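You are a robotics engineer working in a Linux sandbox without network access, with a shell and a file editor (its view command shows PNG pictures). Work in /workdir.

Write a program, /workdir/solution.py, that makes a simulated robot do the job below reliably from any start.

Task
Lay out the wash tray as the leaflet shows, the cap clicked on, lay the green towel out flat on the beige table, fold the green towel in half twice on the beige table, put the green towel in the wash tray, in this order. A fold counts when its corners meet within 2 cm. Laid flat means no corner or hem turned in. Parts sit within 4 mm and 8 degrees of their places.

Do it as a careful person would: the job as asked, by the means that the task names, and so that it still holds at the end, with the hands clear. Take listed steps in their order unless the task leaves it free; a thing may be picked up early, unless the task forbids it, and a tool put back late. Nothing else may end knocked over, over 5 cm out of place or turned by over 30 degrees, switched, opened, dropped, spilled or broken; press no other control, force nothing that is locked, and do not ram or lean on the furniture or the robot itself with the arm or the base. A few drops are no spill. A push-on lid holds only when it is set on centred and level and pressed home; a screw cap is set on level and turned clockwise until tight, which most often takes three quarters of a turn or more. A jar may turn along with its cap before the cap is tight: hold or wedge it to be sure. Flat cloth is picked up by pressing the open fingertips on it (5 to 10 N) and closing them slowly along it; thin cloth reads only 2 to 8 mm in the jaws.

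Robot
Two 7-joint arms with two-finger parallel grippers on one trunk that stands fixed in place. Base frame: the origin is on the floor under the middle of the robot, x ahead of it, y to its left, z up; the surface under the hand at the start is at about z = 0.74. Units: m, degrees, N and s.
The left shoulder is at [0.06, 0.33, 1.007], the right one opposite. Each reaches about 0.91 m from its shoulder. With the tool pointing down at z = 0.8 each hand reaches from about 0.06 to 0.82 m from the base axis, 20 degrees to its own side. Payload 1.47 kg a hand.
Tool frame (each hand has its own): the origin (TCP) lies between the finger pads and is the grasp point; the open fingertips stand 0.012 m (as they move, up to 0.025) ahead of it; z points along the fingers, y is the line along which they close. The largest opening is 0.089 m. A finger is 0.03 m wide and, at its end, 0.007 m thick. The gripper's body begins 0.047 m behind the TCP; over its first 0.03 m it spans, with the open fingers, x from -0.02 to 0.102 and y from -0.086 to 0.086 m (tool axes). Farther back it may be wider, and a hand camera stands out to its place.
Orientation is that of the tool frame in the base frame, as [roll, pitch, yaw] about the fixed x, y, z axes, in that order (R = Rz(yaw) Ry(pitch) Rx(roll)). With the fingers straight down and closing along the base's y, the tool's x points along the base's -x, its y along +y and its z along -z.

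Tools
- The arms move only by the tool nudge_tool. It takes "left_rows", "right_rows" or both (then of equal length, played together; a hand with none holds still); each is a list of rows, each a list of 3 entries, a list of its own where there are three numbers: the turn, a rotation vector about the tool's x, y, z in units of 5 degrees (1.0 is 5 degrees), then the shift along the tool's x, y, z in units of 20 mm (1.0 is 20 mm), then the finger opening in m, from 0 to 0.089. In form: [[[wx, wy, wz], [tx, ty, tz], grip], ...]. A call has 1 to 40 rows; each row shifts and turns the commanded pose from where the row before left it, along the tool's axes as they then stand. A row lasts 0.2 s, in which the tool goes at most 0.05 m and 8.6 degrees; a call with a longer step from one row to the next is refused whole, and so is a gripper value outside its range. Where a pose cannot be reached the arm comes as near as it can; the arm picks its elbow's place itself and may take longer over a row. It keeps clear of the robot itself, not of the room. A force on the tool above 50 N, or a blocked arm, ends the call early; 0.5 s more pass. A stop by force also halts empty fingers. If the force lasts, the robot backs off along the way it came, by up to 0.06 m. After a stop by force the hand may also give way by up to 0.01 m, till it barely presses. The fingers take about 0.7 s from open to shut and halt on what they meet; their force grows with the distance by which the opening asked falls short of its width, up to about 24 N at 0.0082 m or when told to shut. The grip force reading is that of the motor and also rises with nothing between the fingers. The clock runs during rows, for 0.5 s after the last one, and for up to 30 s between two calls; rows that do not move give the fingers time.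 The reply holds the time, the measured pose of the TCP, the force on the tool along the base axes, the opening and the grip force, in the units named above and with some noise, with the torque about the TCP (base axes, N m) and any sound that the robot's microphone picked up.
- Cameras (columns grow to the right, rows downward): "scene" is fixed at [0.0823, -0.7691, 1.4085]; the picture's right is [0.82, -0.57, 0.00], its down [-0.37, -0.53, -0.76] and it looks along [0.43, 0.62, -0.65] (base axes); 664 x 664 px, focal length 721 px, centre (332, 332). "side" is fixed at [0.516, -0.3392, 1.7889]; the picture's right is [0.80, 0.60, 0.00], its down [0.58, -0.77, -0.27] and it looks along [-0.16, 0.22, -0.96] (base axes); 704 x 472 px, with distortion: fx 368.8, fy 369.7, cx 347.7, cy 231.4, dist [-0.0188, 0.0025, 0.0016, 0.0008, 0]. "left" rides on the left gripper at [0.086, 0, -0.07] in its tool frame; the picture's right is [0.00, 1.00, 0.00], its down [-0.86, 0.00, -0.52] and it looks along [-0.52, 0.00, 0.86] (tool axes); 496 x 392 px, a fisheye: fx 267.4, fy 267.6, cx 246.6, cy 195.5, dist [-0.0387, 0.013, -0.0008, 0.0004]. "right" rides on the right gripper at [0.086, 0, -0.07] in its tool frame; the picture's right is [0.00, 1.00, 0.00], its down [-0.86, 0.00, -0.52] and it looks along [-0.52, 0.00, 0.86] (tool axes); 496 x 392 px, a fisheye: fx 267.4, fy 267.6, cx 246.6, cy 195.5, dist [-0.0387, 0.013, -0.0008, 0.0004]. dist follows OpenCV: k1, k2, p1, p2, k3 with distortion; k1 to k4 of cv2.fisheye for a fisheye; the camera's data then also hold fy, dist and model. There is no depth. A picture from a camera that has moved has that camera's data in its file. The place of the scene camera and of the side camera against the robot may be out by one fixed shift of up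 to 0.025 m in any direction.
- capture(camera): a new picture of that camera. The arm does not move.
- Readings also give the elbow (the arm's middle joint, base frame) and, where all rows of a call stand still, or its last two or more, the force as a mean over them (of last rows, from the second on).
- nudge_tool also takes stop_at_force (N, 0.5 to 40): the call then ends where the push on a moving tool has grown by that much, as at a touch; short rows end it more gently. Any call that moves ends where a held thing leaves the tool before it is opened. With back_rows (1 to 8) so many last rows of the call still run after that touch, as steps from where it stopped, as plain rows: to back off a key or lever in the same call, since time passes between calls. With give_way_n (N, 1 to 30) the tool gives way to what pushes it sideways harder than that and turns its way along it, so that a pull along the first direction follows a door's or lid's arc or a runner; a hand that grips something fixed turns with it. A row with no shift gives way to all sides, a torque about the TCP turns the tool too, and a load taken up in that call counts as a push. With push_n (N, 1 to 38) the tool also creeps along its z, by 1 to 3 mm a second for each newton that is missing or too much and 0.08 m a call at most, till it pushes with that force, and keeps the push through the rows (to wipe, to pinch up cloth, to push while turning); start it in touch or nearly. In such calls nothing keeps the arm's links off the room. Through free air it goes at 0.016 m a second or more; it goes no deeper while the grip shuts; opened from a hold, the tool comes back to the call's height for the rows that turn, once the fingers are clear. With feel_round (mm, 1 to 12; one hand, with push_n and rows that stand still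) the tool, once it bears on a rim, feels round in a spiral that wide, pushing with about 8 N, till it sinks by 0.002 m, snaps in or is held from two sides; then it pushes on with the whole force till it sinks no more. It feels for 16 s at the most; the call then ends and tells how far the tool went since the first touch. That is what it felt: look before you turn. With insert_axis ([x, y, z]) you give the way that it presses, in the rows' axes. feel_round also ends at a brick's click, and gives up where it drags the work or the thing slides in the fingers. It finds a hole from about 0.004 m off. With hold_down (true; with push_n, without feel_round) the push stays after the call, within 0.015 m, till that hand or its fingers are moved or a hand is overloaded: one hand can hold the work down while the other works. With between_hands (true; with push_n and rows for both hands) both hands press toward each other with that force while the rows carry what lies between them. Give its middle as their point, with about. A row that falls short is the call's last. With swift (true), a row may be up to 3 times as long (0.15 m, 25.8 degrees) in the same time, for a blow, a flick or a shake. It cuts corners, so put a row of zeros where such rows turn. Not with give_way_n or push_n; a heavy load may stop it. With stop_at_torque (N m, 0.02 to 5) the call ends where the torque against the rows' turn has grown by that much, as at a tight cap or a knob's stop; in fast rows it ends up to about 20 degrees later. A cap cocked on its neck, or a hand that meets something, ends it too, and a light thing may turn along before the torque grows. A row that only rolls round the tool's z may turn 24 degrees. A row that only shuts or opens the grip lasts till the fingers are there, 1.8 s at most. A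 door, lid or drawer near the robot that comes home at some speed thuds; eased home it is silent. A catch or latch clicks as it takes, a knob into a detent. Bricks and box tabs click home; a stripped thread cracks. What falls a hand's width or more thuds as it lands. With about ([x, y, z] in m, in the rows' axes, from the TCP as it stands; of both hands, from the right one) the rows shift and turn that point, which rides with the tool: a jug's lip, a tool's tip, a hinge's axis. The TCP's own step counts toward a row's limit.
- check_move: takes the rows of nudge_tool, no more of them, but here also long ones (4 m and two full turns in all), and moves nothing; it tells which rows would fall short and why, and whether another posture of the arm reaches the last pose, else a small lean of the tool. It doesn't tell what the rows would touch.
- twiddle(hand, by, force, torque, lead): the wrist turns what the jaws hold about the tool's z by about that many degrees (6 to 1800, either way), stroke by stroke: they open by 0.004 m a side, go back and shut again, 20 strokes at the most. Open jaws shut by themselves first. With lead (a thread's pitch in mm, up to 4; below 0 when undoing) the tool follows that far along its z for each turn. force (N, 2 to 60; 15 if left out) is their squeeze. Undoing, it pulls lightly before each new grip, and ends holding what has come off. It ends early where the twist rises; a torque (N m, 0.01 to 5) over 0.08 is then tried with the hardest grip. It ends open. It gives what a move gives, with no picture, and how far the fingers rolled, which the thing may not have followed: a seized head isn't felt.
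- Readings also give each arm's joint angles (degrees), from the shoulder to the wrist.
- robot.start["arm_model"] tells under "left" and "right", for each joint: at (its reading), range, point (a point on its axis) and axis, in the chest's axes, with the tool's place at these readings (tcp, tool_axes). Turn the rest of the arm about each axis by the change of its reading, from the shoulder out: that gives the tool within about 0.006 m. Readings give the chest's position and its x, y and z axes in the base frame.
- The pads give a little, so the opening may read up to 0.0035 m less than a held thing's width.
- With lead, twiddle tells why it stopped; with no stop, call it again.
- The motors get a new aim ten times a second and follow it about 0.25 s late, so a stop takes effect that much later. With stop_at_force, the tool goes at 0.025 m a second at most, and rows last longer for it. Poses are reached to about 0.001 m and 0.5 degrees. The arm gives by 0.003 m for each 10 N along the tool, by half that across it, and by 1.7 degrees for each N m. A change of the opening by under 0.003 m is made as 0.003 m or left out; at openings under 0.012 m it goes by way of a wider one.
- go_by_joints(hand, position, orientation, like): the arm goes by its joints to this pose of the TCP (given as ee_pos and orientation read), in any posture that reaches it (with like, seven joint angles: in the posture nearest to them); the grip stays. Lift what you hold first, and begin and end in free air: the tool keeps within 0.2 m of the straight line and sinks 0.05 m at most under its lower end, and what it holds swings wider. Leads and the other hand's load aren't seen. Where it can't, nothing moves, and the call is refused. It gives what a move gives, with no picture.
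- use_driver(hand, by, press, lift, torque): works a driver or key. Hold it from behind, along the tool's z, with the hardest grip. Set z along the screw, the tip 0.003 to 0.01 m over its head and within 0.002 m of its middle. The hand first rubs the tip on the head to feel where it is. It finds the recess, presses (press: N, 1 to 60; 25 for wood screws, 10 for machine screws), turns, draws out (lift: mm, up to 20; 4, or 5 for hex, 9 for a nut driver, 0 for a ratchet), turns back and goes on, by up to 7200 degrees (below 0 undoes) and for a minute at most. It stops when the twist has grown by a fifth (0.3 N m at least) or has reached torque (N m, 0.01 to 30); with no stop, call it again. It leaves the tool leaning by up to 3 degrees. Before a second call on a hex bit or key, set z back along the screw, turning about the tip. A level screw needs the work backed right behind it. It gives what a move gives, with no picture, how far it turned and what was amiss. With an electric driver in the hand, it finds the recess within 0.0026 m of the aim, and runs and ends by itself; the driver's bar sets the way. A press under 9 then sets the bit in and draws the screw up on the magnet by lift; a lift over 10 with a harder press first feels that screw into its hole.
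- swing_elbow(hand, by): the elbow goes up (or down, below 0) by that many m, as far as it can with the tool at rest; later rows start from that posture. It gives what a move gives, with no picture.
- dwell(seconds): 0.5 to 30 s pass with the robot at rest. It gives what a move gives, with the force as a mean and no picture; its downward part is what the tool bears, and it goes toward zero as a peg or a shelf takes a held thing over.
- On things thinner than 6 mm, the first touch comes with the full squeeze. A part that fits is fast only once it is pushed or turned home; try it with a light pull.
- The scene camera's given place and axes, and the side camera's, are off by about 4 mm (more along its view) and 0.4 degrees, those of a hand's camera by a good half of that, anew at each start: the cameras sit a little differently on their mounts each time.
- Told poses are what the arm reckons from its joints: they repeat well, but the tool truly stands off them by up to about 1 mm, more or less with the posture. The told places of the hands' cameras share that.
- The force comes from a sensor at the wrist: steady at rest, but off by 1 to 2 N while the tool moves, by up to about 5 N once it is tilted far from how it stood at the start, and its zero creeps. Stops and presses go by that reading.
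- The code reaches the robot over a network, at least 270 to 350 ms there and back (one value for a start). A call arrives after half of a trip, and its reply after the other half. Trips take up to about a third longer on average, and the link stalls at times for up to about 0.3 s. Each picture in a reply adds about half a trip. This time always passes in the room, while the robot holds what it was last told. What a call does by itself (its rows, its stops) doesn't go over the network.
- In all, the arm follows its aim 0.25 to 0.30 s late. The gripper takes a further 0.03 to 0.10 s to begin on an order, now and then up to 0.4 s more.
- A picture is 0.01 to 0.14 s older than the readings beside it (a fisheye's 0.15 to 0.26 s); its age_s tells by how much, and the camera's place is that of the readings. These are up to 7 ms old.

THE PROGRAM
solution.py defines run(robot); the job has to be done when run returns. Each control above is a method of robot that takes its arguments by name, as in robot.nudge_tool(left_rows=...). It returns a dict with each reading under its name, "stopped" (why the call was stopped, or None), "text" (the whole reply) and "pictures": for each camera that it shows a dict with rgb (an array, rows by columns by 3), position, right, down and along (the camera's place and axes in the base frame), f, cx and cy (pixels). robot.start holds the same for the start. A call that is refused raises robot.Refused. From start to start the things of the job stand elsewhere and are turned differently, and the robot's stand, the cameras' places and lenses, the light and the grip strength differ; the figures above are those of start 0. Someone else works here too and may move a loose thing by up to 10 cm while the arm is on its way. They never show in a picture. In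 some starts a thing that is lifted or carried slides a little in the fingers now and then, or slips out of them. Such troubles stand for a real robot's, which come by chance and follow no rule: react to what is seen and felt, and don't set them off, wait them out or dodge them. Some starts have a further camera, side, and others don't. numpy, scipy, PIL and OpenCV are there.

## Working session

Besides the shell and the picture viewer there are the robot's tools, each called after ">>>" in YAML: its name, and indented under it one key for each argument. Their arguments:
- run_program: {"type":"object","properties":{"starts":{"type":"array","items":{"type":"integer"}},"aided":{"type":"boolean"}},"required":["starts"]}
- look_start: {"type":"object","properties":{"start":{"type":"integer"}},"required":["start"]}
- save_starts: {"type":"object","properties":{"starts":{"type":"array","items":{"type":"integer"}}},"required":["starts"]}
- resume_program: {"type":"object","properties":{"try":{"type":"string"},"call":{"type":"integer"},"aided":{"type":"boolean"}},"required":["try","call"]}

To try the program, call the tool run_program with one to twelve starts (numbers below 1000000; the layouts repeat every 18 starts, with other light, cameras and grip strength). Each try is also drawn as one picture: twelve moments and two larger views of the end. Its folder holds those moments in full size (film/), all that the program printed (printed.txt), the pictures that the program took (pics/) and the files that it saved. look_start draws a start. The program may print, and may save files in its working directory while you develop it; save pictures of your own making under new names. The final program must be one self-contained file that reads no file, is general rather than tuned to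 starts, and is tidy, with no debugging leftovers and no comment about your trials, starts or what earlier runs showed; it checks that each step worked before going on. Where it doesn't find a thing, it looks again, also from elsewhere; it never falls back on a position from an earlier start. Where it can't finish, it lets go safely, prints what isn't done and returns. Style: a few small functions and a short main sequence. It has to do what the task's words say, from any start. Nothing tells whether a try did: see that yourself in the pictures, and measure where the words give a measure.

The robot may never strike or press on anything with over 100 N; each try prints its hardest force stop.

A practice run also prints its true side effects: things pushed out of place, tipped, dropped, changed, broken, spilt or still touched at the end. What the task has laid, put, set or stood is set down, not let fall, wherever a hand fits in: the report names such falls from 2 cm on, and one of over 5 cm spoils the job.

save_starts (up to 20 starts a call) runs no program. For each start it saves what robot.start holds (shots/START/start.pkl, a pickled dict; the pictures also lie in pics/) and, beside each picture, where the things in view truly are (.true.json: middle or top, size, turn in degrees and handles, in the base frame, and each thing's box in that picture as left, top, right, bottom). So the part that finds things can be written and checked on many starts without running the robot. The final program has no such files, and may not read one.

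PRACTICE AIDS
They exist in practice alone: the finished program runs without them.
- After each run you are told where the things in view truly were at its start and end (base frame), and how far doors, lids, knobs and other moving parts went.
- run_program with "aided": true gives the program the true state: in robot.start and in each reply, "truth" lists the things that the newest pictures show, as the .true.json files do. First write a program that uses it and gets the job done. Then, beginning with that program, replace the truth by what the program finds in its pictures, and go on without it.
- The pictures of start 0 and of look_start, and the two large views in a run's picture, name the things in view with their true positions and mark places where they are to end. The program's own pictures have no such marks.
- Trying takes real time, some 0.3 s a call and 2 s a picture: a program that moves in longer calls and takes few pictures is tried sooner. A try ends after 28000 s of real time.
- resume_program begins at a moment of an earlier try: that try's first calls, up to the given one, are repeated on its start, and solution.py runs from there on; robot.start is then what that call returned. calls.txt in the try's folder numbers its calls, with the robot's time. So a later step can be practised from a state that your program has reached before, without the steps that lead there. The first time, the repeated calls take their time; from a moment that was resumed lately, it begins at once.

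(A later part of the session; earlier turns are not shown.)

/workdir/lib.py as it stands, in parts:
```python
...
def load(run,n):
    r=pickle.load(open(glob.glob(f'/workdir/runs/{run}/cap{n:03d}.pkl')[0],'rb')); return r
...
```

```bash
cd /workdir && cat t26.py; python3 t26.py 034; for s in 118 113 116 115; do echo == $s; grep -nE "^fold|WIPE|^corners|capture|RESULT" runs/038_start$s/log.txt | cut -c1-190 | tail -32 | head -24; done
```

```text
import re,sys,glob,ast,numpy as np
np.set_printoptions(linewidth=200,suppress=True)
rows=[]
for d in sorted(glob.glob('runs/0*')):
    if d.split('/')[1][:3]<(sys.argv[1] if len(sys.argv)>1 else '021'): continue
    try: L=[l for l in open(d+'/log.txt') if not l.startswith('  #') and 'TRUE' not in l]
    except: continue
    def res(l):
        m=re.match(r'RESULT \w+ real \d+ (\[\[.*?\]\]) z (\[.*?\])',l)
        return m and np.c_[ast.literal_eval(m[1]),ast.literal_eval(m[2])]
    def tel(l):
        m=re.match(r'\s+\w+ (\[\[.*?\]\]) top (\d+) (\{.*\})',l); return np.array(ast.literal_eval(m[1])),ast.literal_eval(m[3])
    last=None
    for i,l in enumerate(L):
        if l.startswith('RESULT') and res(l) is not None: last=res(l)
        if l.startswith("fold {'right'") and 'None' not in l:
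            costs=dict(zip('rl',re.findall(r"': \((?:np.float64\()?([\d.]+)",l)))
            P=A=R=None; W=[]; th={}
            for m in L[i+1:]:
                if m.startswith('pinch right') : th['r']=m.split()[3]
                if m.startswith('pinch left') : th['l']=m.split()[3]
                if 'PINCHED' in m: P=tel(m)
                if ' ARC' in m: A=tel(m)
                if 'WIPE' in m: W.append(tel(m))
                if m.startswith('RESULT'): R=res(m); break
            if P is None or R is None or A is None: continue
            for h in 'rl':
                idx=np.argsort(last[:,1]); idx=idx[:2] if h=='r' else idx[2:]
                b,t=sorted(idx,key=lambda k:last[k,0])
                s=1 if h=='l' else -1
                rows.append((h,d[5:],'c%2d th%4.1f'%(float(costs[h]),float(th[h])*1000),'grip',(last[t,:2]-P[1][h][:2]),'tail',P[0][t]-[*P[1][h][:2],0],'bot',P[0][b,:2]-last[b,:2],R[b,:2]-last[b,:2],'arc',A[0][t]-[*A[1][h][:2],0],'w',[int(w[0][t][0]-A[1][h][0]) for w in W],'end',R[t]-[*A[1][h][:2],0],'ERR',R[t,:2]-R[b,:2]))
for r in sorted(rows,key=lambda r:(r[0],r[2][:3])): print(re.sub(r'\s+',' ',' '.join(map(str,r))).replace('[ ','['))
l 034_start102 c 0 th10.9 grip [41 17] tail [3 17 16] bot [-1 -1] [-6 -2] arc [3 17 34] w [-39, -39, -39] end [-39 22 9] ERR [1 3]
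l 034_start103 c 0 th 4.4 grip [42 17] tail [1 13 9] bot [11 4] [6 4] arc [2 14 26] w [-43, -43, -43] end [-43 21 8] ERR [-3 1]
l 034_start106 c 0 th 5.9 grip [41 18] tail [3 12 20] bot [4 0] [2 -1] arc [2 11 37] w [-35, -35, -35] end [-35 23 18] ERR [3 -3]
l 034_start98 c 0 th 4.4 grip [42 15] tail [1 14 6] bot [2 1] [2 1] arc [2 15 22] w [-25, -25, -25] end [-25 19 21] ERR [14 -6]
l 038_start115 c 4 th 4.6 grip [40 15] tail [0 15 21] bot [9 5] [8 4] arc [0 15 38] w [-43, -43, -43] end [-43 23 11] ERR [0 -4]
l 034_start101 c 7 th 6.7 grip [39 24] tail [3 13 1] bot [13 7] [7 6] arc [3 13 17] w [-61, -61, -61] end [-61 12 18] ERR [-13 -5]
l 034_start96 c 7 th 4.3 grip [39 20] tail [2 14 17] bot [16 6] [9 9] arc [2 15 33] w [-32, -32, -32] end [-32 28 15] ERR [5 1]
l 038_start110 c 7 th 4.7 grip [40 23] tail [1 17 7] bot [5 3] [3 3] arc [2 16 23] w [-34, -34, -34] end [-34 17 19] ERR [1 0]
l 038_start111 c 7 th 4.2 grip [38 21] tail [1 12 27] bot [5 0] [1 0] arc [1 12 44] w [-33, -33, -33] end [-33 27 8] ERR [7 3]
l 038_start122 c11 th 6.3 grip [39 22] tail [2 18 6] bot [8 3] [4 1] arc [3 18 23] w [-37, -37, -37] end [-37 17 17] ERR [3 -3]
l 034_start100 c12 th 6.1 grip [38 26] tail [0 17 15] bot [11 4] [4 3] arc [2 15 29] w [-52, -52, -52] end [-52 14 10] ERR [-7 -7]
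l 034_start104 c12 th 6.7 grip [38 24] tail [2 21 11] bot [5 3] [2 2] arc [3 19 23] w [-34, -34, -34] end [-34 18 16] ERR [3 -6]
l 034_start97 c12 th 4.8 grip [41 26] tail [10 14 3] bot [6 5] [-3 3] arc [16 6 13] w [16, 4, -15] end [-53 10 6] ERR [-4 -3]
l 038_start109 c12 th 6.7 grip [40 28] tail [2 16 6] bot [11 5] [6 3] arc [1 14 19] w [-45, -45, -45] end [-45 14 20] ERR [-3 -6]
l 038_start112 c12 th 6.1 grip [38 26] tail [0 20 4] bot [6 1] [1 -2] arc [0 18 18] w [-31, -31, -31] end [-31 14 27] ERR [9 -1]
l 038_start113 c12 th 6.4 grip [39 21] tail [3 25 9] bot [4 1] [-2 -1] arc [5 22 21] w [-55, -69, -69] end [-69 18 3] ERR [-28 -3]
l 038_start114 c12 th 4.8 grip [38 22] tail [0 21 6] bot [2 0] [-1 -2] arc [1 18 18] w [-38, -38, -38] end [-38 17 19] ERR [6 -3]
l 038_start116 c12 th 4.3 grip [40 27] tail [13 19 2] bot [16 9] [13 8] arc [17 14 13] w [16, 5, -14] end [-57 11 5] ERR [-12 -9]
l 038_start118 c12 th 4.4 grip [42 28] tail [15 18 3] bot [8 4] [6 3] arc [18 16 13] w [18, 17, 18] end [18 8 33] ERR [61 -10]
l 034_start105 c18 th 4.9 grip [39 26] tail [-1 9 5] bot [7 3] [6 2] arc [0 7 20] w [-46, -46, -46] end [-46 6 23] ERR [-3 -11]
l 034_start107 c21 th 4.9 grip [35 33] tail [-2 22 14] bot [6 3] [-4 1] arc [-1 20 26] w [-50, -50, -50] end [-50 22 16] ERR [-4 2]
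l 034_start99 c21 th 4.7 grip [43 33] tail [14 22 3] bot [7 4] [4 4] arc [18 14 13] w [12, 2, -22] end [-54 18 3] ERR [-10 -5]
l 038_start108 c21 th 4.9 grip [40 34] tail [15 23 3] bot [9 5] [4 4] arc [18 17 13] w [17, 7, -13] end [-54 15 3] ERR [-14 -5]
r 034_start100 c 0 th 4.8 grip [42 -23] tail [0 -22 6] bot [1 0] [0 0] arc [1 -22 23] w [-39, -39, -39] end [-39 -22 20] ERR [4 5]
r 034_start101 c 0 th 4.0 grip [39 -21] tail [0 -6 23] bot [-3 -1] [-5 -1] arc [0 -6 39] w [-40, -40, -40] end [-40 -16 9] ERR [1 13]
r 034_start102 c 0 th 8.1 grip [39 -26] tail [3 -23 13] bot [5 0] [4 0] arc [4 -23 28] w [-42, -42, -42] end [-42 -21 9] ERR [1 6]
r 034_start103 c 0 th 8.1 grip [39 -25] tail [4 -25 12] bot [-1 5] [-1 5] arc [5 -24 28] w [-43, -43, -43] end [-43 -21 9] ERR [-3 10]
r 034_start104 c 0 th 5.9 grip [40 -23] tail [0 -20 10] bot [5 -2] [4 -2] arc [0 -20 23] w [-39, -39, -39] end [-39 -19 18] ERR [3 5]
r 034_start105 c 0 th 5.1 grip [39 -19] tail [2 -19 22] bot [7 -5] [7 -5] arc [2 -20 38] w [-48, -48, -48] end [-48 -25 5] ERR [-8 8]
r 034_start106 c 0 th 8.1 grip [37 -26] tail [1 -24 12] bot [3 0] [3 0] arc [2 -24 28] w [-39, -39, -39] end [-39 -22 9] ERR [0 8]
r 034_start107 c 0 th 7.3 grip [41 -18] tail [1 -16 9] bot [3 -2] [3 0] arc [2 -17 24] w [-35, -35, -35] end [-35 -17 24] ERR [3 10]
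r 034_start96 c 0 th 5.2 grip [36 -21] tail [-2 -17 6] bot [-1 7] [3 9] arc [-1 -17 21] w [-44, -44, -44] end [-44 -12 12] ERR [-6 12]
r 034_start97 c 0 th 8.0 grip [36 -24] tail [3 -19 23] bot [0 0] [0 -1] arc [0 -14 40] w [-39, -39, -39] end [-39 -21 9] ERR [4 10]
r 034_start98 c 0 th 4.8 grip [39 -24] tail [-1 -21 6] bot [1 2] [1 2] arc [-1 -20 22] w [-41, -41, -41] end [-41 -17 10] ERR [1 13]
r 034_start99 c 0 th 7.2 grip [41 -22] tail [-2 -9 21] bot [0 -2] [1 -3] arc [-1 -10 35] w [-46, -46, -46] end [-46 -10 3] ERR [-9 20]
r 038_start108 c 0 th 4.3 grip [38 -20] tail [0 -4 23] bot [1 -1] [1 -2] arc [1 -5 38] w [-40, -40, -40] end [-40 -16 9] ERR [-4 14]
r 038_start109 c 0 th 4.4 grip [38 -20] tail [0 -9 22] bot [-1 -1] [-4 -1] arc [0 -10 37] w [-35, -35, -35] end [-35 -21 9] ERR [2 7]
r 038_start110 c 0 th 6.0 grip [37 -23] tail [-1 -21 8] bot [4 -2] [2 -2] arc [0 -22 23] w [-41, -41, -41] end [-41 -23 15] ERR [-1 6]
r 038_start111 c 0 th 7.2 grip [38 -29] tail [6 -24 16] bot [3 1] [3 1] arc [6 -26 32] w [-47, -47, -47] end [-47 -23 7] ERR [-4 9]
r 038_start112 c 0 th 4.7 grip [39 -21] tail [-1 -20 6] bot [6 -2] [5 -2] arc [2 -20 22] w [-41, -41, -41] end [-41 -22 13] ERR [2 8]
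r 038_start113 c 0 th 4.8 grip [39 -24] tail [-2 -22 7] bot [2 1] [4 2] arc [-1 -22 23] w [-37, -37, -37] end [-37 -21 25] ERR [4 10]
r 038_start114 c 0 th 4.8 grip [39 -22] tail [-1 -21 7] bot [2 0] [2 0] arc [0 -20 22] w [-38, -38, -38] end [-38 -19 20] ERR [7 12]
r 038_start115 c 0 th 4.9 grip [38 -27] tail [-1 -25 9] bot [-2 5] [-2 5] arc [1 -24 25] w [-43, -43, -43] end [-43 -20 8] ERR [-3 7]
r 038_start116 c 0 th 4.0 grip [39 -20] tail [0 -9 21] bot [0 -1] [-2 0] arc [0 -8 36] w [-41, -41, -41] end [-41 -16 11] ERR [-3 13]
r 038_start118 c 0 th 5.6 grip [37 -22] tail [0 -10 23] bot [3 -2] [3 -3] arc [0 -10 39] w [-49, -49, -49] end [-49 -12 3] ERR [-11 23]
r 038_start122 c 0 th 8.4 grip [38 -24] tail [3 -21 13] bot [3 -1] [2 -1] arc [4 -22 30] w [-40, -40, -40] end [-40 -22 16] ERR [3 3]
== 118
400:  #258 capture right real 1060 took 2.6
401:RESULT see real 1060 [[20, 530], [-14, 535], [-69, 493], [-103, 273]] z [3, 37, 3, 3] d01,12,23,30,02,13 [48, 77, 222, 284, 96, 278] 73 0.36
422:  #269 capture left real 1241 took 3.8
454:  #286 capture right real 1398 took 1.9
455:RESULT see real 1397 [[-105, 475], [52, 578], [-95, 337], [93, 159]] z [6, 12, 3, 17] d01,12,23,30,02,13 [187, 282, 259, 373, 138, 421] 36 0.51
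457:corners 0 -2 [array([0.249 , 0.2728]), array([0.1397, 0.4558]), np.float64(0.5441925552756786)] [(90, 5), (77, 6), (92, 3), (42, 5)]
501:  #309 capture right real 1577 took 2.6
502:RESULT see real 1576 [[-126, 573], [147, 586], [149, 190], [-120, 187]] z [3, 6, 9, 3] d01,12,23,30,02,13 [273, 396, 269, 386, 471, 480] 9 0.97
504:corners 0 1 [array([0.275 , 0.2759]), array([0.3943, 0.3985]), np.float64(1.0170351711913423)] [(84, 5), (99, 1), (87, 4), (90, 3)]
505:corners 0 1 [array([0.275 , 0.2759]), array([0.3943, 0.3985]), np.float64(1.0170351711913423)] [(84, 5), (99, 1), (87, 4), (90, 3)]
506:fold {'right': (0, np.float64(-90.58259050193475)), 'left': (12.5, np.float64(89.41740949806525))}
534:  #323 capture left real 1719 took 3.9
537:  #324 capture right real 1725 took 5.7
546:   WIPE [[-120, 576, 3], [-59, 573, 19], [-128, 207, 3], [-117, 184, 3]] top 41 {'l': [-104, 559, 46], 'r': [-107, 218, 46]}
549:   WIPE [[-120, 576, 4], [-60, 566, 34], [-128, 207, 3], [-117, 184, 3]] top 41 {'l': [-119, 558, 52], 'r': [-121, 219, 52]}
552:   WIPE [[-120, 576, 3], [-59, 566, 33], [-128, 207, 3], [-117, 184, 3]] top 41 {'l': [-138, 559, 61], 'r': [-141, 220, 61]}
559:  #335 capture right real 1774 took 2.1
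560:RESULT see real 1774 [[-120, 576], [-59, 566], [-128, 207], [-117, 184]] z [3, 33, 3, 3] d01,12,23,30,02,13 [68, 366, 25, 392, 369, 387] 41 0.49
562:corners 1 -2 [array([0.1272, 0.1253]), array([0.3989, 0.4115]), np.float64(0.5197872935908199)] [(90, 6), (84, 4), (104, 3), (85, 3)]
563:corners 1 -2 [array([0.1272, 0.1253]), array([0.3989, 0.4115]), np.float64(0.5197872935908199)] [(90, 6), (84, 4), (104, 3), (85, 3)]
565:fold {'left': (np.float64(13.51979246483445), np.float64(-179.53316934131982))}
584:   WIPE [[-121, 577, 3], [-60, 571, 21], [-128, 575, 18], [-124, 561, 31]] top 53 {'l': [-64, 557, 58]}
587:   WIPE [[-121, 577, 3], [-61, 573, 16], [-130, 574, 13], [-124, 564, 26]] top 47 {'l': [-65, 567, 65]}
589:   WIPE [[-121, 577, 3], [-61, 573, 16], [-130, 574, 13], [-124, 564, 26]] top 47 {'l': [-64, 581, 76]}
== 113
472:  #282 capture right real 1666 took 2.1
473:RESULT see real 1666 [[-113, 275], [129, 200], [103, 545], [55, 623]] z [8, 3, 3, 13] d01,12,23,30,02,13 [253, 345, 92, 386, 345, 429] 36 0.57
475:corners 0 -23 [array([0.0669, 0.2483]), array([0.391, 0.416]), np.float64(0.5956898964455638)] [(77, 8), (130, 6), (90, 2), (47, 28)]
521:  #305 capture right real 1907 took 2.1
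522:RESULT see real 1907 [[-123, 178], [140, 251], [6, 620], [5, 532]] z [12, 3, 3, 3] d01,12,23,30,02,13 [273, 392, 88, 376, 460, 311] 30 0.73
524:corners 0 16 [array([0.106, 0.278]), array([0.4223, 0.3984]), np.float64(0.7591006623752214)] [(82, 12), (94, 4), (59, 10), (91, 3)]
571:  #330 capture right real 2081 took 1.8
572:RESULT see real 2080 [[-146, 192], [128, 185], [145, 572], [-124, 586]] z [8, 3, 3, 9] d01,12,23,30,02,13 [274, 387, 269, 394, 478, 473] 11 0.99
574:corners 0 -2 [array([0.2708, 0.2763]), array([0.4021, 0.3946]), np.float64(1.0278570762197965)] [(92, 2), (93, 5), (90, 2), (86, 3)]
575:corners 0 -2 [array([0.2708, 0.2763]), array([0.4021, 0.3946]), np.float64(1.0278570762197965)] [(92, 2), (93, 5), (90, 2), (86, 3)]
576:fold {'right': (0, np.float64(-93.69287252621723)), 'left': (12.5, np.float64(86.30712747378277))}
602:  #344 capture left real 2167 took 2.4
605:  #345 capture right real 2170 took 3.2
614:   WIPE [[-142, 194, 7], [-138, 204, 25], [-140, 580, 40], [-126, 584, 7]] top 40 {'l': [-115, 565, 45], 'r': [-129, 226, 47]}
617:   WIPE [[-142, 194, 7], [-138, 204, 25], [-154, 582, 3], [-126, 585, 4]] top 25 {'l': [-128, 567, 52], 'r': [-143, 227, 52]}
619:   WIPE [[-142, 194, 7], [-138, 204, 25], [-154, 582, 3], [-126, 585, 4]] top 25 {'l': [-148, 568, 60], 'r': [-163, 228, 60]}
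626:  #356 capture right real 2222 took 2.3
627:RESULT see real 2222 [[-142, 194], [-138, 204], [-154, 582], [-126, 585]] z [7, 25, 3, 4] d01,12,23,30,02,13 [20, 378, 28, 391, 388, 381] 25 0.52
629:corners 1 2 [array([0.1406, 0.142 ]), array([0.3927, 0.4109]), np.float64(0.5384084336225393)] [(99, 2), (78, 9), (91, 3), (83, 4)]
630:corners 1 2 [array([0.1406, 0.142 ]), array([0.3927, 0.4109]), np.float64(0.5384084336225393)] [(99, 2), (78, 9), (91, 3), (83, 4)]
632:fold {'left': (0, np.float64(-178.9200449579259))}
651:   WIPE [[-149, 575, 36], [-145, 587, 36], [-155, 587, 3], [-126, 588, 4]] top 47 {'l': [-91, 559, 57]}
654:   WIPE [[-149, 581, 19], [-146, 595, 8], [-155, 587, 3], [-126, 588, 3]] top 40 {'l': [-91, 570, 66]}
657:   WIPE [[-149, 581, 20], [-146, 595, 8], [-155, 587, 3], [-126, 588, 3]] top 40 {'l': [-91, 583, 75]}
== 116
429:  #275 capture right real 1075 took 1.6
430:RESULT see real 1075 [[6, 505], [49, 540], [-95, 497], [-76, 280]] z [8, 21, 3, 3] d01,12,23,30,02,13 [56, 151, 217, 239, 101, 289] 73 0.32
447:  #284 capture left real 1198 took 3.8
481:  #301 capture right real 1378 took 1.7
482:RESULT see real 1378 [[-116, 472], [112, 605], [-120, 304], [90, 155]] z [10, 14, 3, 22] d01,12,23,30,02,13 [263, 380, 258, 378, 168, 450] 31 0.56
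484:corners 0 -2 [array([0.268 , 0.2721]), array([0.1722, 0.4608]), np.float64(0.5862114003171938)] [(93, 2), (44, 14), (91, 4), (39, 2)]
527:  #324 capture right real 1526 took 1.7
528:RESULT see real 1526 [[-145, 568], [131, 588], [141, 190], [-129, 185]] z [3, 3, 7, 5] d01,12,23,30,02,13 [276, 398, 270, 383, 474, 479] 7 0.99
530:corners 0 2 [array([0.2806, 0.2775]), array([0.3909, 0.4039]), np.float64(1.0217744192555274)] [(85, 4), (87, 3), (82, 6), (86, 3)]
531:corners 0 2 [array([0.2806, 0.2775]), array([0.3909, 0.4039]), np.float64(1.0217744192555274)] [(85, 4), (87, 3), (82, 6), (86, 3)]
532:fold {'right': (0, np.float64(-88.7617280464303)), 'left': (12.5, np.float64(91.2382719535697))}
556:  #336 capture left real 1607 took 2.6
559:  #337 capture right real 1610 took 3.2
567:   WIPE [[-132, 576, 3], [-71, 564, 22], [-134, 198, 11], [-131, 185, 3]] top 40 {'l': [-115, 556, 46], 'r': [-121, 214, 47]}
570:   WIPE [[-132, 576, 3], [-82, 562, 37], [-134, 198, 11], [-131, 185, 3]] top 38 {'l': [-129, 556, 52], 'r': [-135, 214, 52]}
573:   WIPE [[-132, 576, 3], [-101, 561, 48], [-134, 198, 11], [-131, 185, 3]] top 48 {'l': [-150, 556, 61], 'r': [-155, 214, 61]}
581:  #348 capture right real 1654 took 2.2
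582:RESULT see real 1654 [[-132, 576], [-144, 567], [-134, 198], [-131, 185]] z [3, 5, 11, 3] d01,12,23,30,02,13 [15, 369, 15, 391, 378, 382] 24 0.51
584:corners 1 1 [array([0.1395, 0.1362]), array([0.3889, 0.4134]), np.float64(0.5391174549864726)] [(86, 7), (85, 3), (92, 6), (86, 3)]
585:corners 1 1 [array([0.1395, 0.1362]), array([0.3889, 0.4134]), np.float64(0.5391174549864726)] [(86, 7), (85, 3), (92, 6), (86, 3)]
587:fold {'left': (np.float64(29.19371615282923), np.float64(-178.92854953755267))}
606:   WIPE [[-133, 578, 3], [-145, 569, 5], [-139, 566, 39], [-136, 559, 40]] top 46 {'l': [-82, 548, 57]}
609:   WIPE [[-133, 578, 3], [-145, 569, 6], [-140, 576, 16], [-138, 565, 28]] top 43 {'l': [-82, 558, 66]}
611:   WIPE [[-133, 578, 3], [-145, 569, 6], [-140, 576, 16], [-138, 565, 28]] top 43 {'l': [-83, 572, 76]}
== 115
528:  #336 capture right real 1635 took 2.4
529:RESULT see real 1635 [[-124, 480], [113, 604], [-64, 277], [91, 200]] z [5, 3, 3, 4] d01,12,23,30,02,13 [267, 371, 173, 353, 211, 404] 32 0.57
531:corners 0 2 [array([0.2685, 0.2175]), array([0.2128, 0.4295]), np.float64(0.590502845414684)] [(94, 1), (51, 15), (95, 3), (41, 16)]
569:  #357 capture right real 1810 took 2.3
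570:RESULT see real 1810 [[-120, 582], [148, 556], [94, 163], [-96, 194]] z [3, 3, 10, 3] d01,12,23,30,02,13 [269, 396, 192, 388, 470, 436] 19 0.89
572:corners 0 -6 [array([0.2677, 0.2313]), array([0.4034, 0.3983]), np.float64(0.9344155238361787)] [(69, 7), (92, 2), (80, 6), (91, 3)]
616:  #380 capture right real 1996 took 1.9
617:RESULT see real 1995 [[-128, 591], [145, 567], [126, 183], [-147, 195]] z [3, 5, 9, 3] d01,12,23,30,02,13 [274, 384, 273, 396, 480, 472] 9 1.0
619:corners 0 -2 [array([0.2766, 0.2743]), array([0.4036, 0.3897]), np.float64(1.0290139005504242)] [(90, 4), (89, 5), (91, 3), (93, 0)]
620:corners 0 -2 [array([0.2766, 0.2743]), array([0.4036, 0.3897]), np.float64(1.0290139005504242)] [(90, 4), (89, 5), (91, 3), (93, 0)]
621:fold {'right': (0, np.float64(-94.25646287634143)), 'left': (np.float64(4.93553282941725), np.float64(85.74353712365857))}
653:  #396 capture left real 2119 took 2.4
656:  #397 capture right real 2123 took 3.4
664:   WIPE [[-120, 595, 3], [-120, 591, 11], [-152, 207, 8], [-149, 200, 3]] top 22 {'l': [-105, 570, 46], 'r': [-136, 228, 46]}
666:   WIPE [[-120, 595, 3], [-120, 591, 11], [-152, 207, 8], [-149, 200, 3]] top 22 {'l': [-119, 570, 53], 'r': [-150, 231, 53]}
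668:   WIPE [[-120, 595, 3], [-120, 591, 11], [-152, 207, 8], [-149, 200, 3]] top 22 {'l': [-139, 572, 60], 'r': [-170, 231, 60]}
675:  #408 capture right real 2152 took 2.1
676:RESULT see real 2152 [[-120, 595], [-120, 591], [-152, 207], [-149, 200]] z [3, 11, 8, 3] d01,12,23,30,02,13 [8, 385, 9, 396, 389, 392] 22 0.52
678:corners 1 -4 [array([0.1397, 0.14  ]), array([0.4031, 0.4158]), np.float64(0.536654538669652)] [(91, 3), (87, 5), (91, 5), (83, 5)]
679:corners 1 -4 [array([0.1397, 0.14  ]), array([0.4031, 0.4158]), np.float64(0.536654538669652)] [(91, 3), (87, 5), (91, 5), (83, 5)]
681:fold {'left': (0, np.float64(-184.63172904072354))}
700:   WIPE [[-122, 595, 3], [-122, 590, 11], [-116, 596, 18], [-117, 584, 25]] top 42 {'l': [-63, 563, 58]}
702:   WIPE [[-122, 595, 3], [-122, 590, 11], [-116, 596, 18], [-117, 584, 25]] top 42 {'l': [-62, 573, 65]}
704:   WIPE [[-122, 595, 3], [-122, 590, 11], [-116, 596, 18], [-117, 584, 25]] top 42 {'l': [-61, 587, 76]}
```

```bash
cd /workdir && cat > t31.py <<'E'
import pickle,sys,numpy as np,cv2
items=[a.split(':') for a in sys.argv[1:]]
ims=[]
for r,n in items:
    p=pickle.load(open(f'runs/{r}/cap{int(n):03d}.pkl','rb'))['pictures']
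    im=list(p.values())[0]['rgb'][...,::-1].copy()
    cv2.putText(im,r+':'+n,(5,15),0,.5,(0,0,255),1); ims.append(im)
while len(ims)%4: ims.append(ims[0]*0)
cv2.imwrite('v/a.png',np.vstack([np.hstack(ims[i:i+4]) for i in range(0,len(ims),4)]))
E
python3 t31.py 038_start118:335 038_start113:356 038_start116:348 038_start115:408 038_start118:323 038_start113:344 038_start116:336 038_start115:396 && echo ok
```

```text
ok
```

View /workdir/v/a.png

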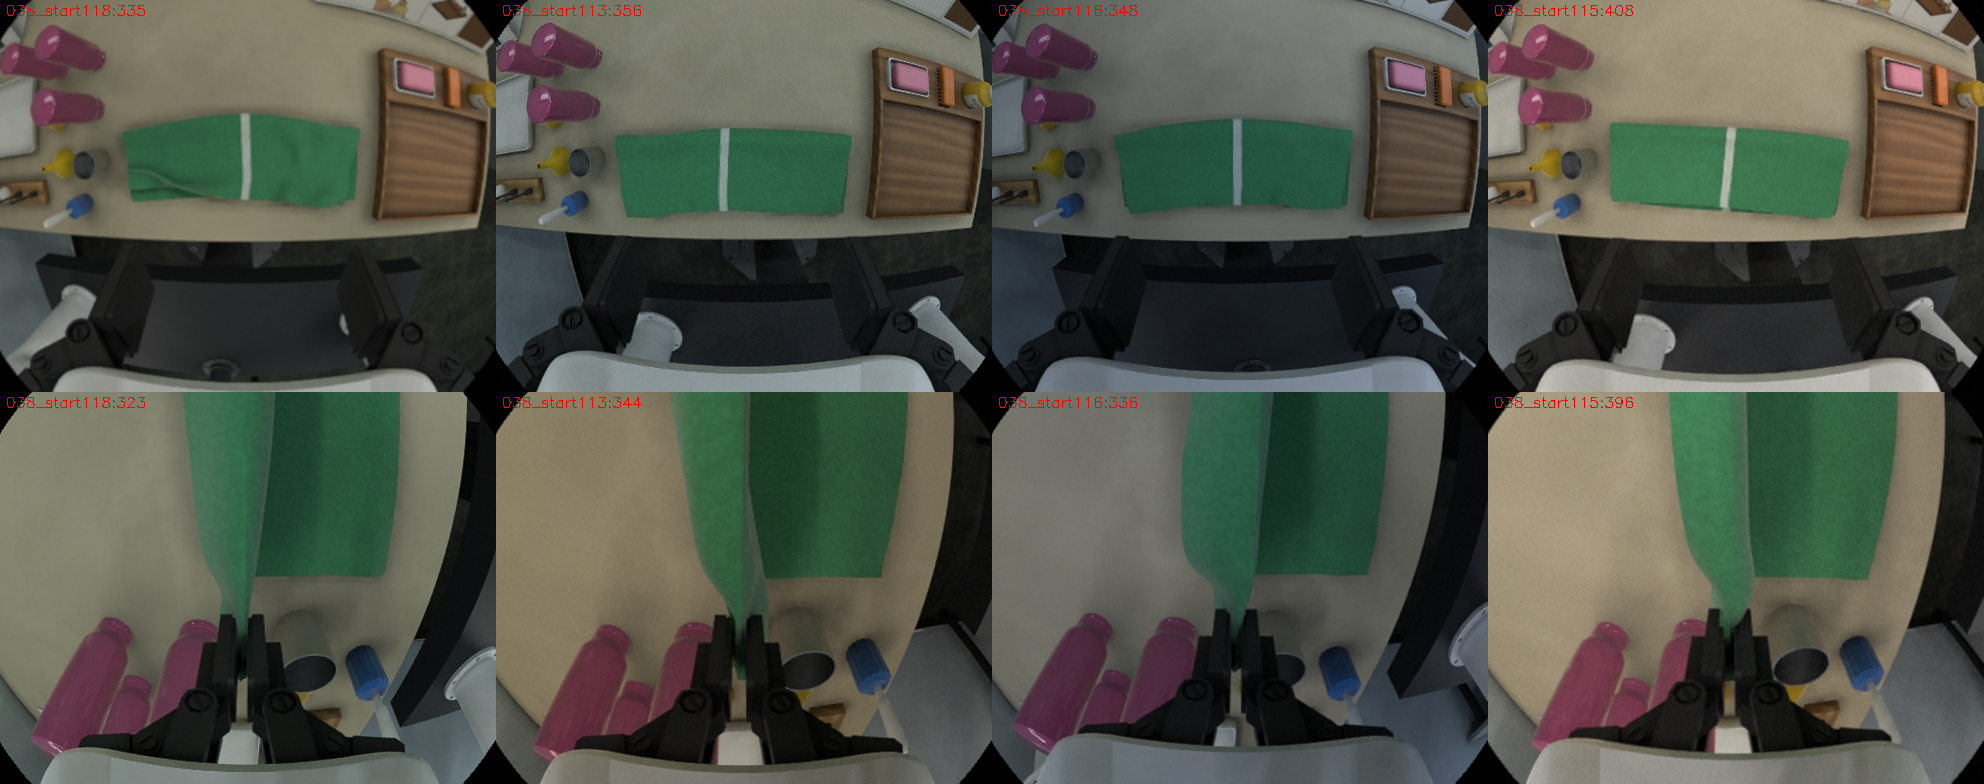

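```bash
cd /workdir && cat /tmp/t1.py; cat tw.py | head -70; cat src/cam.py
```

```text
import sys,pickle,os
sys.path.insert(0,'/workdir'); from fake import Fake
run='026_start95'
import re
L=open(f'/workdir/runs/{run}/log.txt').read().split('\n')
i=max(k for k,l in enumerate(L) if l.startswith("fold {'right'"))
caps=[(k,int(re.match(r'  #(\d+)',l)[1])) for k,l in enumerate(L) if ' capture right' in l or ' capture left' in l]
first=max(n for k,n in caps if k<i)
pics=[f'/workdir/runs/{run}/cap{n:03d}.pkl' for k,n in caps if n>=first]
os.makedirs('/tmp/fk',exist_ok=True); os.chdir('/tmp/fk'); g={}
exec(compile(open('/workdir/solution.py').read(),'solution.py','exec'),g)
LL={}; exec(open('/workdir/lib.py').read(),LL); b0=LL['bench_of'](run)
r=g['Spy'](Fake(f'/workdir/runs/{run}/start.pkl',pics)); b=g['Bench'](r); b.tray,b.clutter,b.leaflet,b.mount=b0.tray,b0.clutter,b0.leaflet,b0.mount
t=g['Towel'](b,b.leaflet); t.fold_lengthwise(t.overlook().corners(0))

def corners(b):
    return np.array(b.robot.truth['green towel']['own_corners'])

def snap(b):
    b.robot.capture(camera='scene')

def tf(b, P):
    return (np.asarray(P)[..., :2] - b.tray[:2]) @ turn(UP, b.tray[3])[:2, :2]

def mm(x):
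    return (np.asarray(x) * 1000).round().astype(int).tolist()

def report(t, tag, o=None):
    b = t.bench
    if 'green towel' not in b.robot.truth: 
        return print('RESULT', tag, o and ('area %.2f' % (o.area / SHORT / LONG), o.tips and 'crease %.2f' % o.creases().max(), [(mm(p.place - t.origin), int(p.angle), int(p.blunt * 1000)) for p in o.tips]))
    C = corners(b); T = b.robot.truth['green towel']
    print('RESULT', tag, 'real %d' % (time.time() - _T0), mm(C[:, :2] - t.origin), 'z', mm(C[:, 2] - TABLE), 'd01,12,23,30,02,13', [int(np.linalg.norm(C[i] - C[j]) * 1000) for i, j in ((0, 1), (1, 2), (2, 3), (3, 0), (0, 2), (1, 3))], mm(T['top_z'] - TABLE), T['lies_open'])
    if o and o.tips: print('   SEEN area %.2f crease %.2f' % (o.area / SHORT / LONG, o.creases().max()), [(mm(p.place - t.origin), int(p.angle), int(p.blunt * 1000)) for p in o.tips])

def clear_parts(b):
    spots = [(0.3, 0.76), (0.3, 0.64), (0.3, 0.52)]
    snap(b)
    for name, w, seat in (('white soap dish', 0.058, (0.085, 0.02, 90)), ('pink soap', 0.044, (0.085, 0.024, 90)), ('orange hand scrubber', 0.032, (-0.008, 0.018, 0)), ('white push cap', 0.033, (-0.09, 0.008, 0))):
        t = b.robot.truth.get(name)
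        if not t: continue
        if tf(b, t['centre'])[0] > 0.23: continue
        b.clutter = b.clutter[np.linalg.norm(b.clutter[:, :2] - t['centre'][:2], axis=1) > 0.065]
        yaw = t['yaw'] + 90 * (name[0] == 'o'); hand = 'right' if tf(b, t['centre'])[1] < 0.42 else 'left'
        yaw = wrap(yaw + 140, 180) - 140 if hand == 'right' else wrap(yaw - 90, 180) + 90
        b.park(OTHER[hand]); b.travel(hand, at(t['centre'], 0.034), down(yaw), w + 0.02); b.move(hand, grip=w - 0.012, least=4)
        g, gy = (b.in_tray(0.1055, seat[0], seat[1] + 0.04), -90 if seat[2] else -180) if hand == 'right' else (b.in_tray(*spots.pop(0), 0.037), yaw)
        via = [(b.in_tray(0.27, 0.5, 0.07), None, None)] if hand == 'left' else []
        b.follow([{hand: p} for p in [(at(t['centre'], 0.09), None, None), *via, (g + 0.04 * UP, down(gy), None), (g, None, None)]], speed=0.2)
        b.move(hand, grip=w + 0.012, least=2)

TUNE = {}
def tell(t, tag):
    b = t.bench
    if 'green towel' in b.robot.truth: print('  ', tag, mm(corners(b) - at(t.origin, 0)), 'top', mm(b.robot.truth['green towel']['top_z'] - TABLE), {h[0]: mm(b.place(h) - at(t.origin, 0)) for h in SIDE if b.place(h)[2] < 1.05})
# ---------------------------------------------------------------- pictures

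# log(red/green), log(blue/green) and log brightness, each against the beige table
COLOURS = {
    "table": [(0, 0, 0), (0, 0.02, -0.5)],
    "white": [(-0.055, 0.13, 0.35), (-0.06, 0.14, -0.15)],
    "grey": [(-0.09, 0.18, -0.7)],
    "dark": [(0, 0.1, -1.5)],
    "wood": [(0.2, -0.11, -0.3), (0.27, -0.2, -0.9)],
    "green": [(-0.64, -0.15, -0.6), (-0.3, -0.05, -0.45), (-0.6, -0.1, -1.4)],
    "pink": [(0.38, 0.28, 0.1)],
    "magenta": [(0.58, 0.43, -0.55)],
    "orange": [(0.5, -0.55, -0.25), (0.62, -0.7, -0.7)],
    "yellow": [(0.13, -0.65, -0.2), (0.15, -1.2, -0.8)],
    "blue": [(-0.7, 0.65, -0.7)],
}
NAMES = list(COLOURS)
FINGER_ROWS = 335


def tint(rgb):
    logs = np.log(cv2.GaussianBlur(rgb.astype(np.float32), (0, 0), 1.0) + 4)
    return np.stack([logs[..., 0] - logs[..., 1], logs[..., 2] - logs[..., 1], logs.mean(-1)], -1)


def sample(image, pixels):
    """Reads an image between its pixels; 0 beyond its edge."""
    return ndimage.map_coordinates(image, [pixels[..., 1], pixels[..., 0]], order=1)


class View:
    """A picture of a hand's fisheye camera: its geometry and the colour name of each pixel."""

    def __init__(self, picture, mount=np.zeros(6), beige=None):
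        self.rgb = picture["rgb"]
        self.told = np.array(picture["position"], float), np.array([picture[k] for k in ("right", "down", "along")], float).T
        self.focal = np.array([picture["f"], picture["fy"]])
        self.centre = np.array([picture["cx"], picture["cy"]])
        self.lens = np.r_[picture["dist"][::-1], 1.0]
        self.remount(mount)
        self.tint = tint(self.rgb)
        self.beige = self.table_tint() if beige is None else beige
        self.tint -= self.beige
        shades = [(index, shade) for index, name in enumerate(NAMES) for shade in COLOURS[name]]
        distance = [(((self.tint - np.float32(shade)) * np.float32([1, 1, 0.16])) ** 2).sum(-1) for _, shade in shades]
        self.labels = np.array([index for index, _ in shades])[np.argmin(distance, 0)]
        self.labels[FINGER_ROWS:] = NAMES.index("dark")
        blocked = cv2.morphologyEx(self.mask("dark"), cv2.MORPH_OPEN, np.ones((9, 9)))
        self.clear = 1 - cv2.dilate(blocked, np.ones((7, 7)))

    def remount(self, mount):
        """Corrects the told pose by a shift (m) and a turn (rad) along the camera's axes."""
        place, axes = self.told
        self.place, self.axes = place + axes @ mount[:3], axes @ Rotation.from_rotvec(mount[3:]).as_matrix()

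    def table_tint(self):
        """The commonest light tint in front of the robot."""
        pixels = self.pixels(np.mgrid[0.3:0.8:0.01, -0.3:0.4:0.01, TABLE:TABLE + 0.001].reshape(3, -1).T).astype(int)
        columns, rows = pixels[np.all((pixels > 5) & (pixels < [490, 300]), 1)].T
        tints = self.tint[rows, columns][self.tint[rows, columns, 2] > 3.8]
        alike = np.linalg.norm(tints[::10, None, :2] - tints[:, :2], axis=2) < 0.03
        return np.median(tints[alike[alike.sum(1).argmax()]], 0)

    def mask(self, *names):
        return np.isin(self.labels, [NAMES.index(name) for name in names]).astype(np.float32)

    def pixels(self, points):
        local = (points - self.place) @ self.axes
        radius = np.hypot(local[..., 0], local[..., 1]) + 1e-12
        angle = np.minimum(np.arctan2(radius, local[..., 2]), 1.5)
        return self.centre + self.focal * local[..., :2] * (angle * np.polyval(self.lens, angle ** 2) / radius)[..., None]

    def rays(self, pixels):
        flat = (np.asarray(pixels, float) - self.centre) / self.focal
        angle = radius = np.linalg.norm(flat, axis=-1) + 1e-12
        for _ in range(5):
            angle = radius / np.polyval(self.lens, angle ** 2)
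        return np.concatenate([flat * (np.sin(angle) / radius)[..., None], np.cos(angle)[..., None]], -1) @ self.axes.T

    def ground(self, pixels, height=0.0):
        """Where the rays of these pixels come down to a height over the table."""
        rays = self.rays(pixels)
        return self.place + rays * ((TABLE + height - self.place[2]) / np.minimum(rays[..., 2], -1e-3))[..., None]


# ---------------------------------------------------------------- rigid things; a pose is [x, y, height of the foot, yaw]

class Shape:
    """A convex thing of one colour: a rounded rectangle, drawn in by some inset at each height."""

    def __init__(self, colours, length, width, radius, profile):
        self.colours, self.length, self.width = colours.split(), length, width
        self.height, self.round = profile[-1][0], radius * 2 >= length
        self.middle = (profile[0][0] + self.height) / 2
        ways = heading(np.arange(7.5, 360, 15)).T
        centres = np.sign(ways) * (np.array([length, width]) / 2 - radius)
        self.points = np.vstack([np.c_[centres + ways * (radius - inset), np.full(len(ways), z)] for z, inset in profile])
        box = np.array(list(itertools.product(*(np.linspace(-0.5, 0.5, count) for count in (7, 5, 7)))))
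        box = box[np.hypot(box[:, 0], box[:, 1]) < (0.57 if self.round else 1)]
        self.solid = (box + UP / 2) * [length, width, self.height]


def posed(points, pose):
    return points @ turn(UP, pose[3]).T + at(pose[:2], pose[2])


def outline(shape, pose, view, count=80):
    """Points of the shape that lie along its outline in a view, with their pixels and outward normals."""
    rays = posed(shape.points, pose) - view.place
    flat = rays[:, :2] / np.maximum(-rays[:, 2:], 1e-3)
    loop = cv2.convexHull(flat.astype(np.float32), returnPoints=False).ravel()
    loop = np.r_[loop, loop[0]]
    run = np.r_[0, np.cumsum(np.linalg.norm(np.diff(flat[loop], axis=0), axis=1))]
    points = np.stack([np.interp(np.linspace(0, run[-1], count, endpoint=False), run, c) for c in shape.points[loop].T], 1)
    pixels = view.pixels(posed(points, pose))
    normals = (np.roll(pixels, 1, 0) - np.roll(pixels, -1, 0))[:, ::-1] * [1, -1]
    normals *= np.sign(np.sum(normals * (pixels - pixels.mean(0)))) / (np.linalg.norm(normals, axis=1, keepdims=True) + 1e-9)
    return points, pixels, normals


def edges(shape, pose, view, reach):
    """Outline points whose colour edge lies within reach (m), that edge's pixels, the normals, and how many were in sight."""
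    points, pixels, normals = outline(shape, pose, view)
    span = max(2.5, reach * view.focal[0] / np.linalg.norm(at(pose[:2], pose[2]) - view.place))
    steps = np.arange(-span - 1, span + 1.01, 0.5)
    lines = pixels[:, None] + steps[:, None] * normals[:, None]
    profile = ndimage.gaussian_filter1d(sample(view.mask(*shape.colours), lines), 2.0, axis=1, mode="nearest")
    fall = profile[:, :-1] - profile[:, 1:]
    crossing = (profile[:, :-1] >= 0.5) & (profile[:, 1:] < 0.5)
    offsets = steps[:-1] + 0.5 * (profile[:, :-1] - 0.5) / np.maximum(fall, 1e-6)
    offset = offsets[np.arange(len(points)), np.where(crossing, np.abs(offsets), 1e9).argmin(1)]
    found = pixels + np.clip(offset, -99, 99)[:, None] * normals
    in_sight = (sample(view.clear, pixels) > 0.99) & ((pose[2] < 0.007) | (pose[2] + points[:, 2] > DECK))
    good = crossing.any(1) & in_sight & (sample(view.clear, found) > 0.99)
    return points[good], found[good], normals[good], in_sight.sum()


def misfit(pose, views, matches):
    return np.concatenate([np.sum((view.pixels(posed(points, pose)) - found) * normals, 1)
                           for view, (points, found, normals, _) in zip(views, matches)])


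def fit(shape, pose, views, free=(0, 1, 3), reaches=(0.015, 0.008, 0.004, 0.002)):
    """Fits the shape's outline to the views; gives the pose and the share of the outline that agrees."""
    pose, free = np.array(pose, float), [i for i in free if i != 3 or not shape.round]
    scale = np.array([0.001, 0.001, 0.001, 1.0])[free]

    def moved(change):
        return pose + np.bincount(free, change * scale, 4)

    for reach in reaches:
        matches = [edges(shape, pose, view, reach) for view in views]
        if sum(len(match[0]) for match in matches) < 15:
            return pose, 0.0
        pose = moved(optimize.least_squares(lambda change: np.r_[misfit(moved(change), views, matches), 0.05 * change],
                                            np.zeros(len(free)), loss="cauchy", f_scale=reach * 350, max_nfev=8).x)
    return pose, np.sum(np.abs(misfit(pose, views, matches)) < 2.2) / max(sum(match[3] for match in matches), 45)


def find(shape, views, wanted=lambda pose: True, height=0.0):
    """The pose that agrees best with all views, starting from the blobs of the shape's colour in each."""
    tried, best = [], (None, 0.0)
    for view in views:
        mask = cv2.morphologyEx(view.mask(*shape.colours), cv2.MORPH_OPEN, np.ones((3, 3))).astype(np.uint8)
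        for contour in cv2.findContours(mask, cv2.RETR_EXTERNAL, cv2.CHAIN_APPROX_NONE)[0]:
            centre, sides, yaw = cv2.minAreaRect(view.ground(contour[:, 0], height + shape.middle)[:, :2].astype(np.float32))
            pose = np.array([*centre, height, yaw + 90 * (sides[1] > sides[0])])
            sized = 0.5 * shape.width < min(sides) and max(sides) < 1.3 * shape.length + 2 * shape.height
            if not sized or not wanted(pose) or sum(np.linalg.norm(pose[:2] - old) < 0.01 for old in tried) > 1:
                continue
            tried.append(pose[:2])
            best = max(best, fit(shape, pose, views), key=lambda result: result[1])
    return best


def calibrate(shape, pose, views):
    """The camera's true seat on its mount, and the shape's pose, from views of it from several sides."""
    scale, state = np.r_[0.001, 0.001, 0, 0.2, [0.001] * 3, [0.002] * 3], np.zeros(10)

    def errors(state, matches):
        for view in views:
            view.remount(state[4:] * scale[4:])
        return np.r_[misfit(pose + state[:4] * scale[:4], views, matches), 0.01 * state[:4], 0.7 * state[4:]]

    for reach in (0.01, 0.005, 0.003):
        matches = [edges(shape, pose + state[:4] * scale[:4], view, reach) for view in views]
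        state = optimize.least_squares(errors, state, args=(matches,), loss="cauchy", f_scale=reach * 250).x
        errors(state, matches)
    return state[4:] * scale[4:], pose + state[:4] * scale[:4]
```

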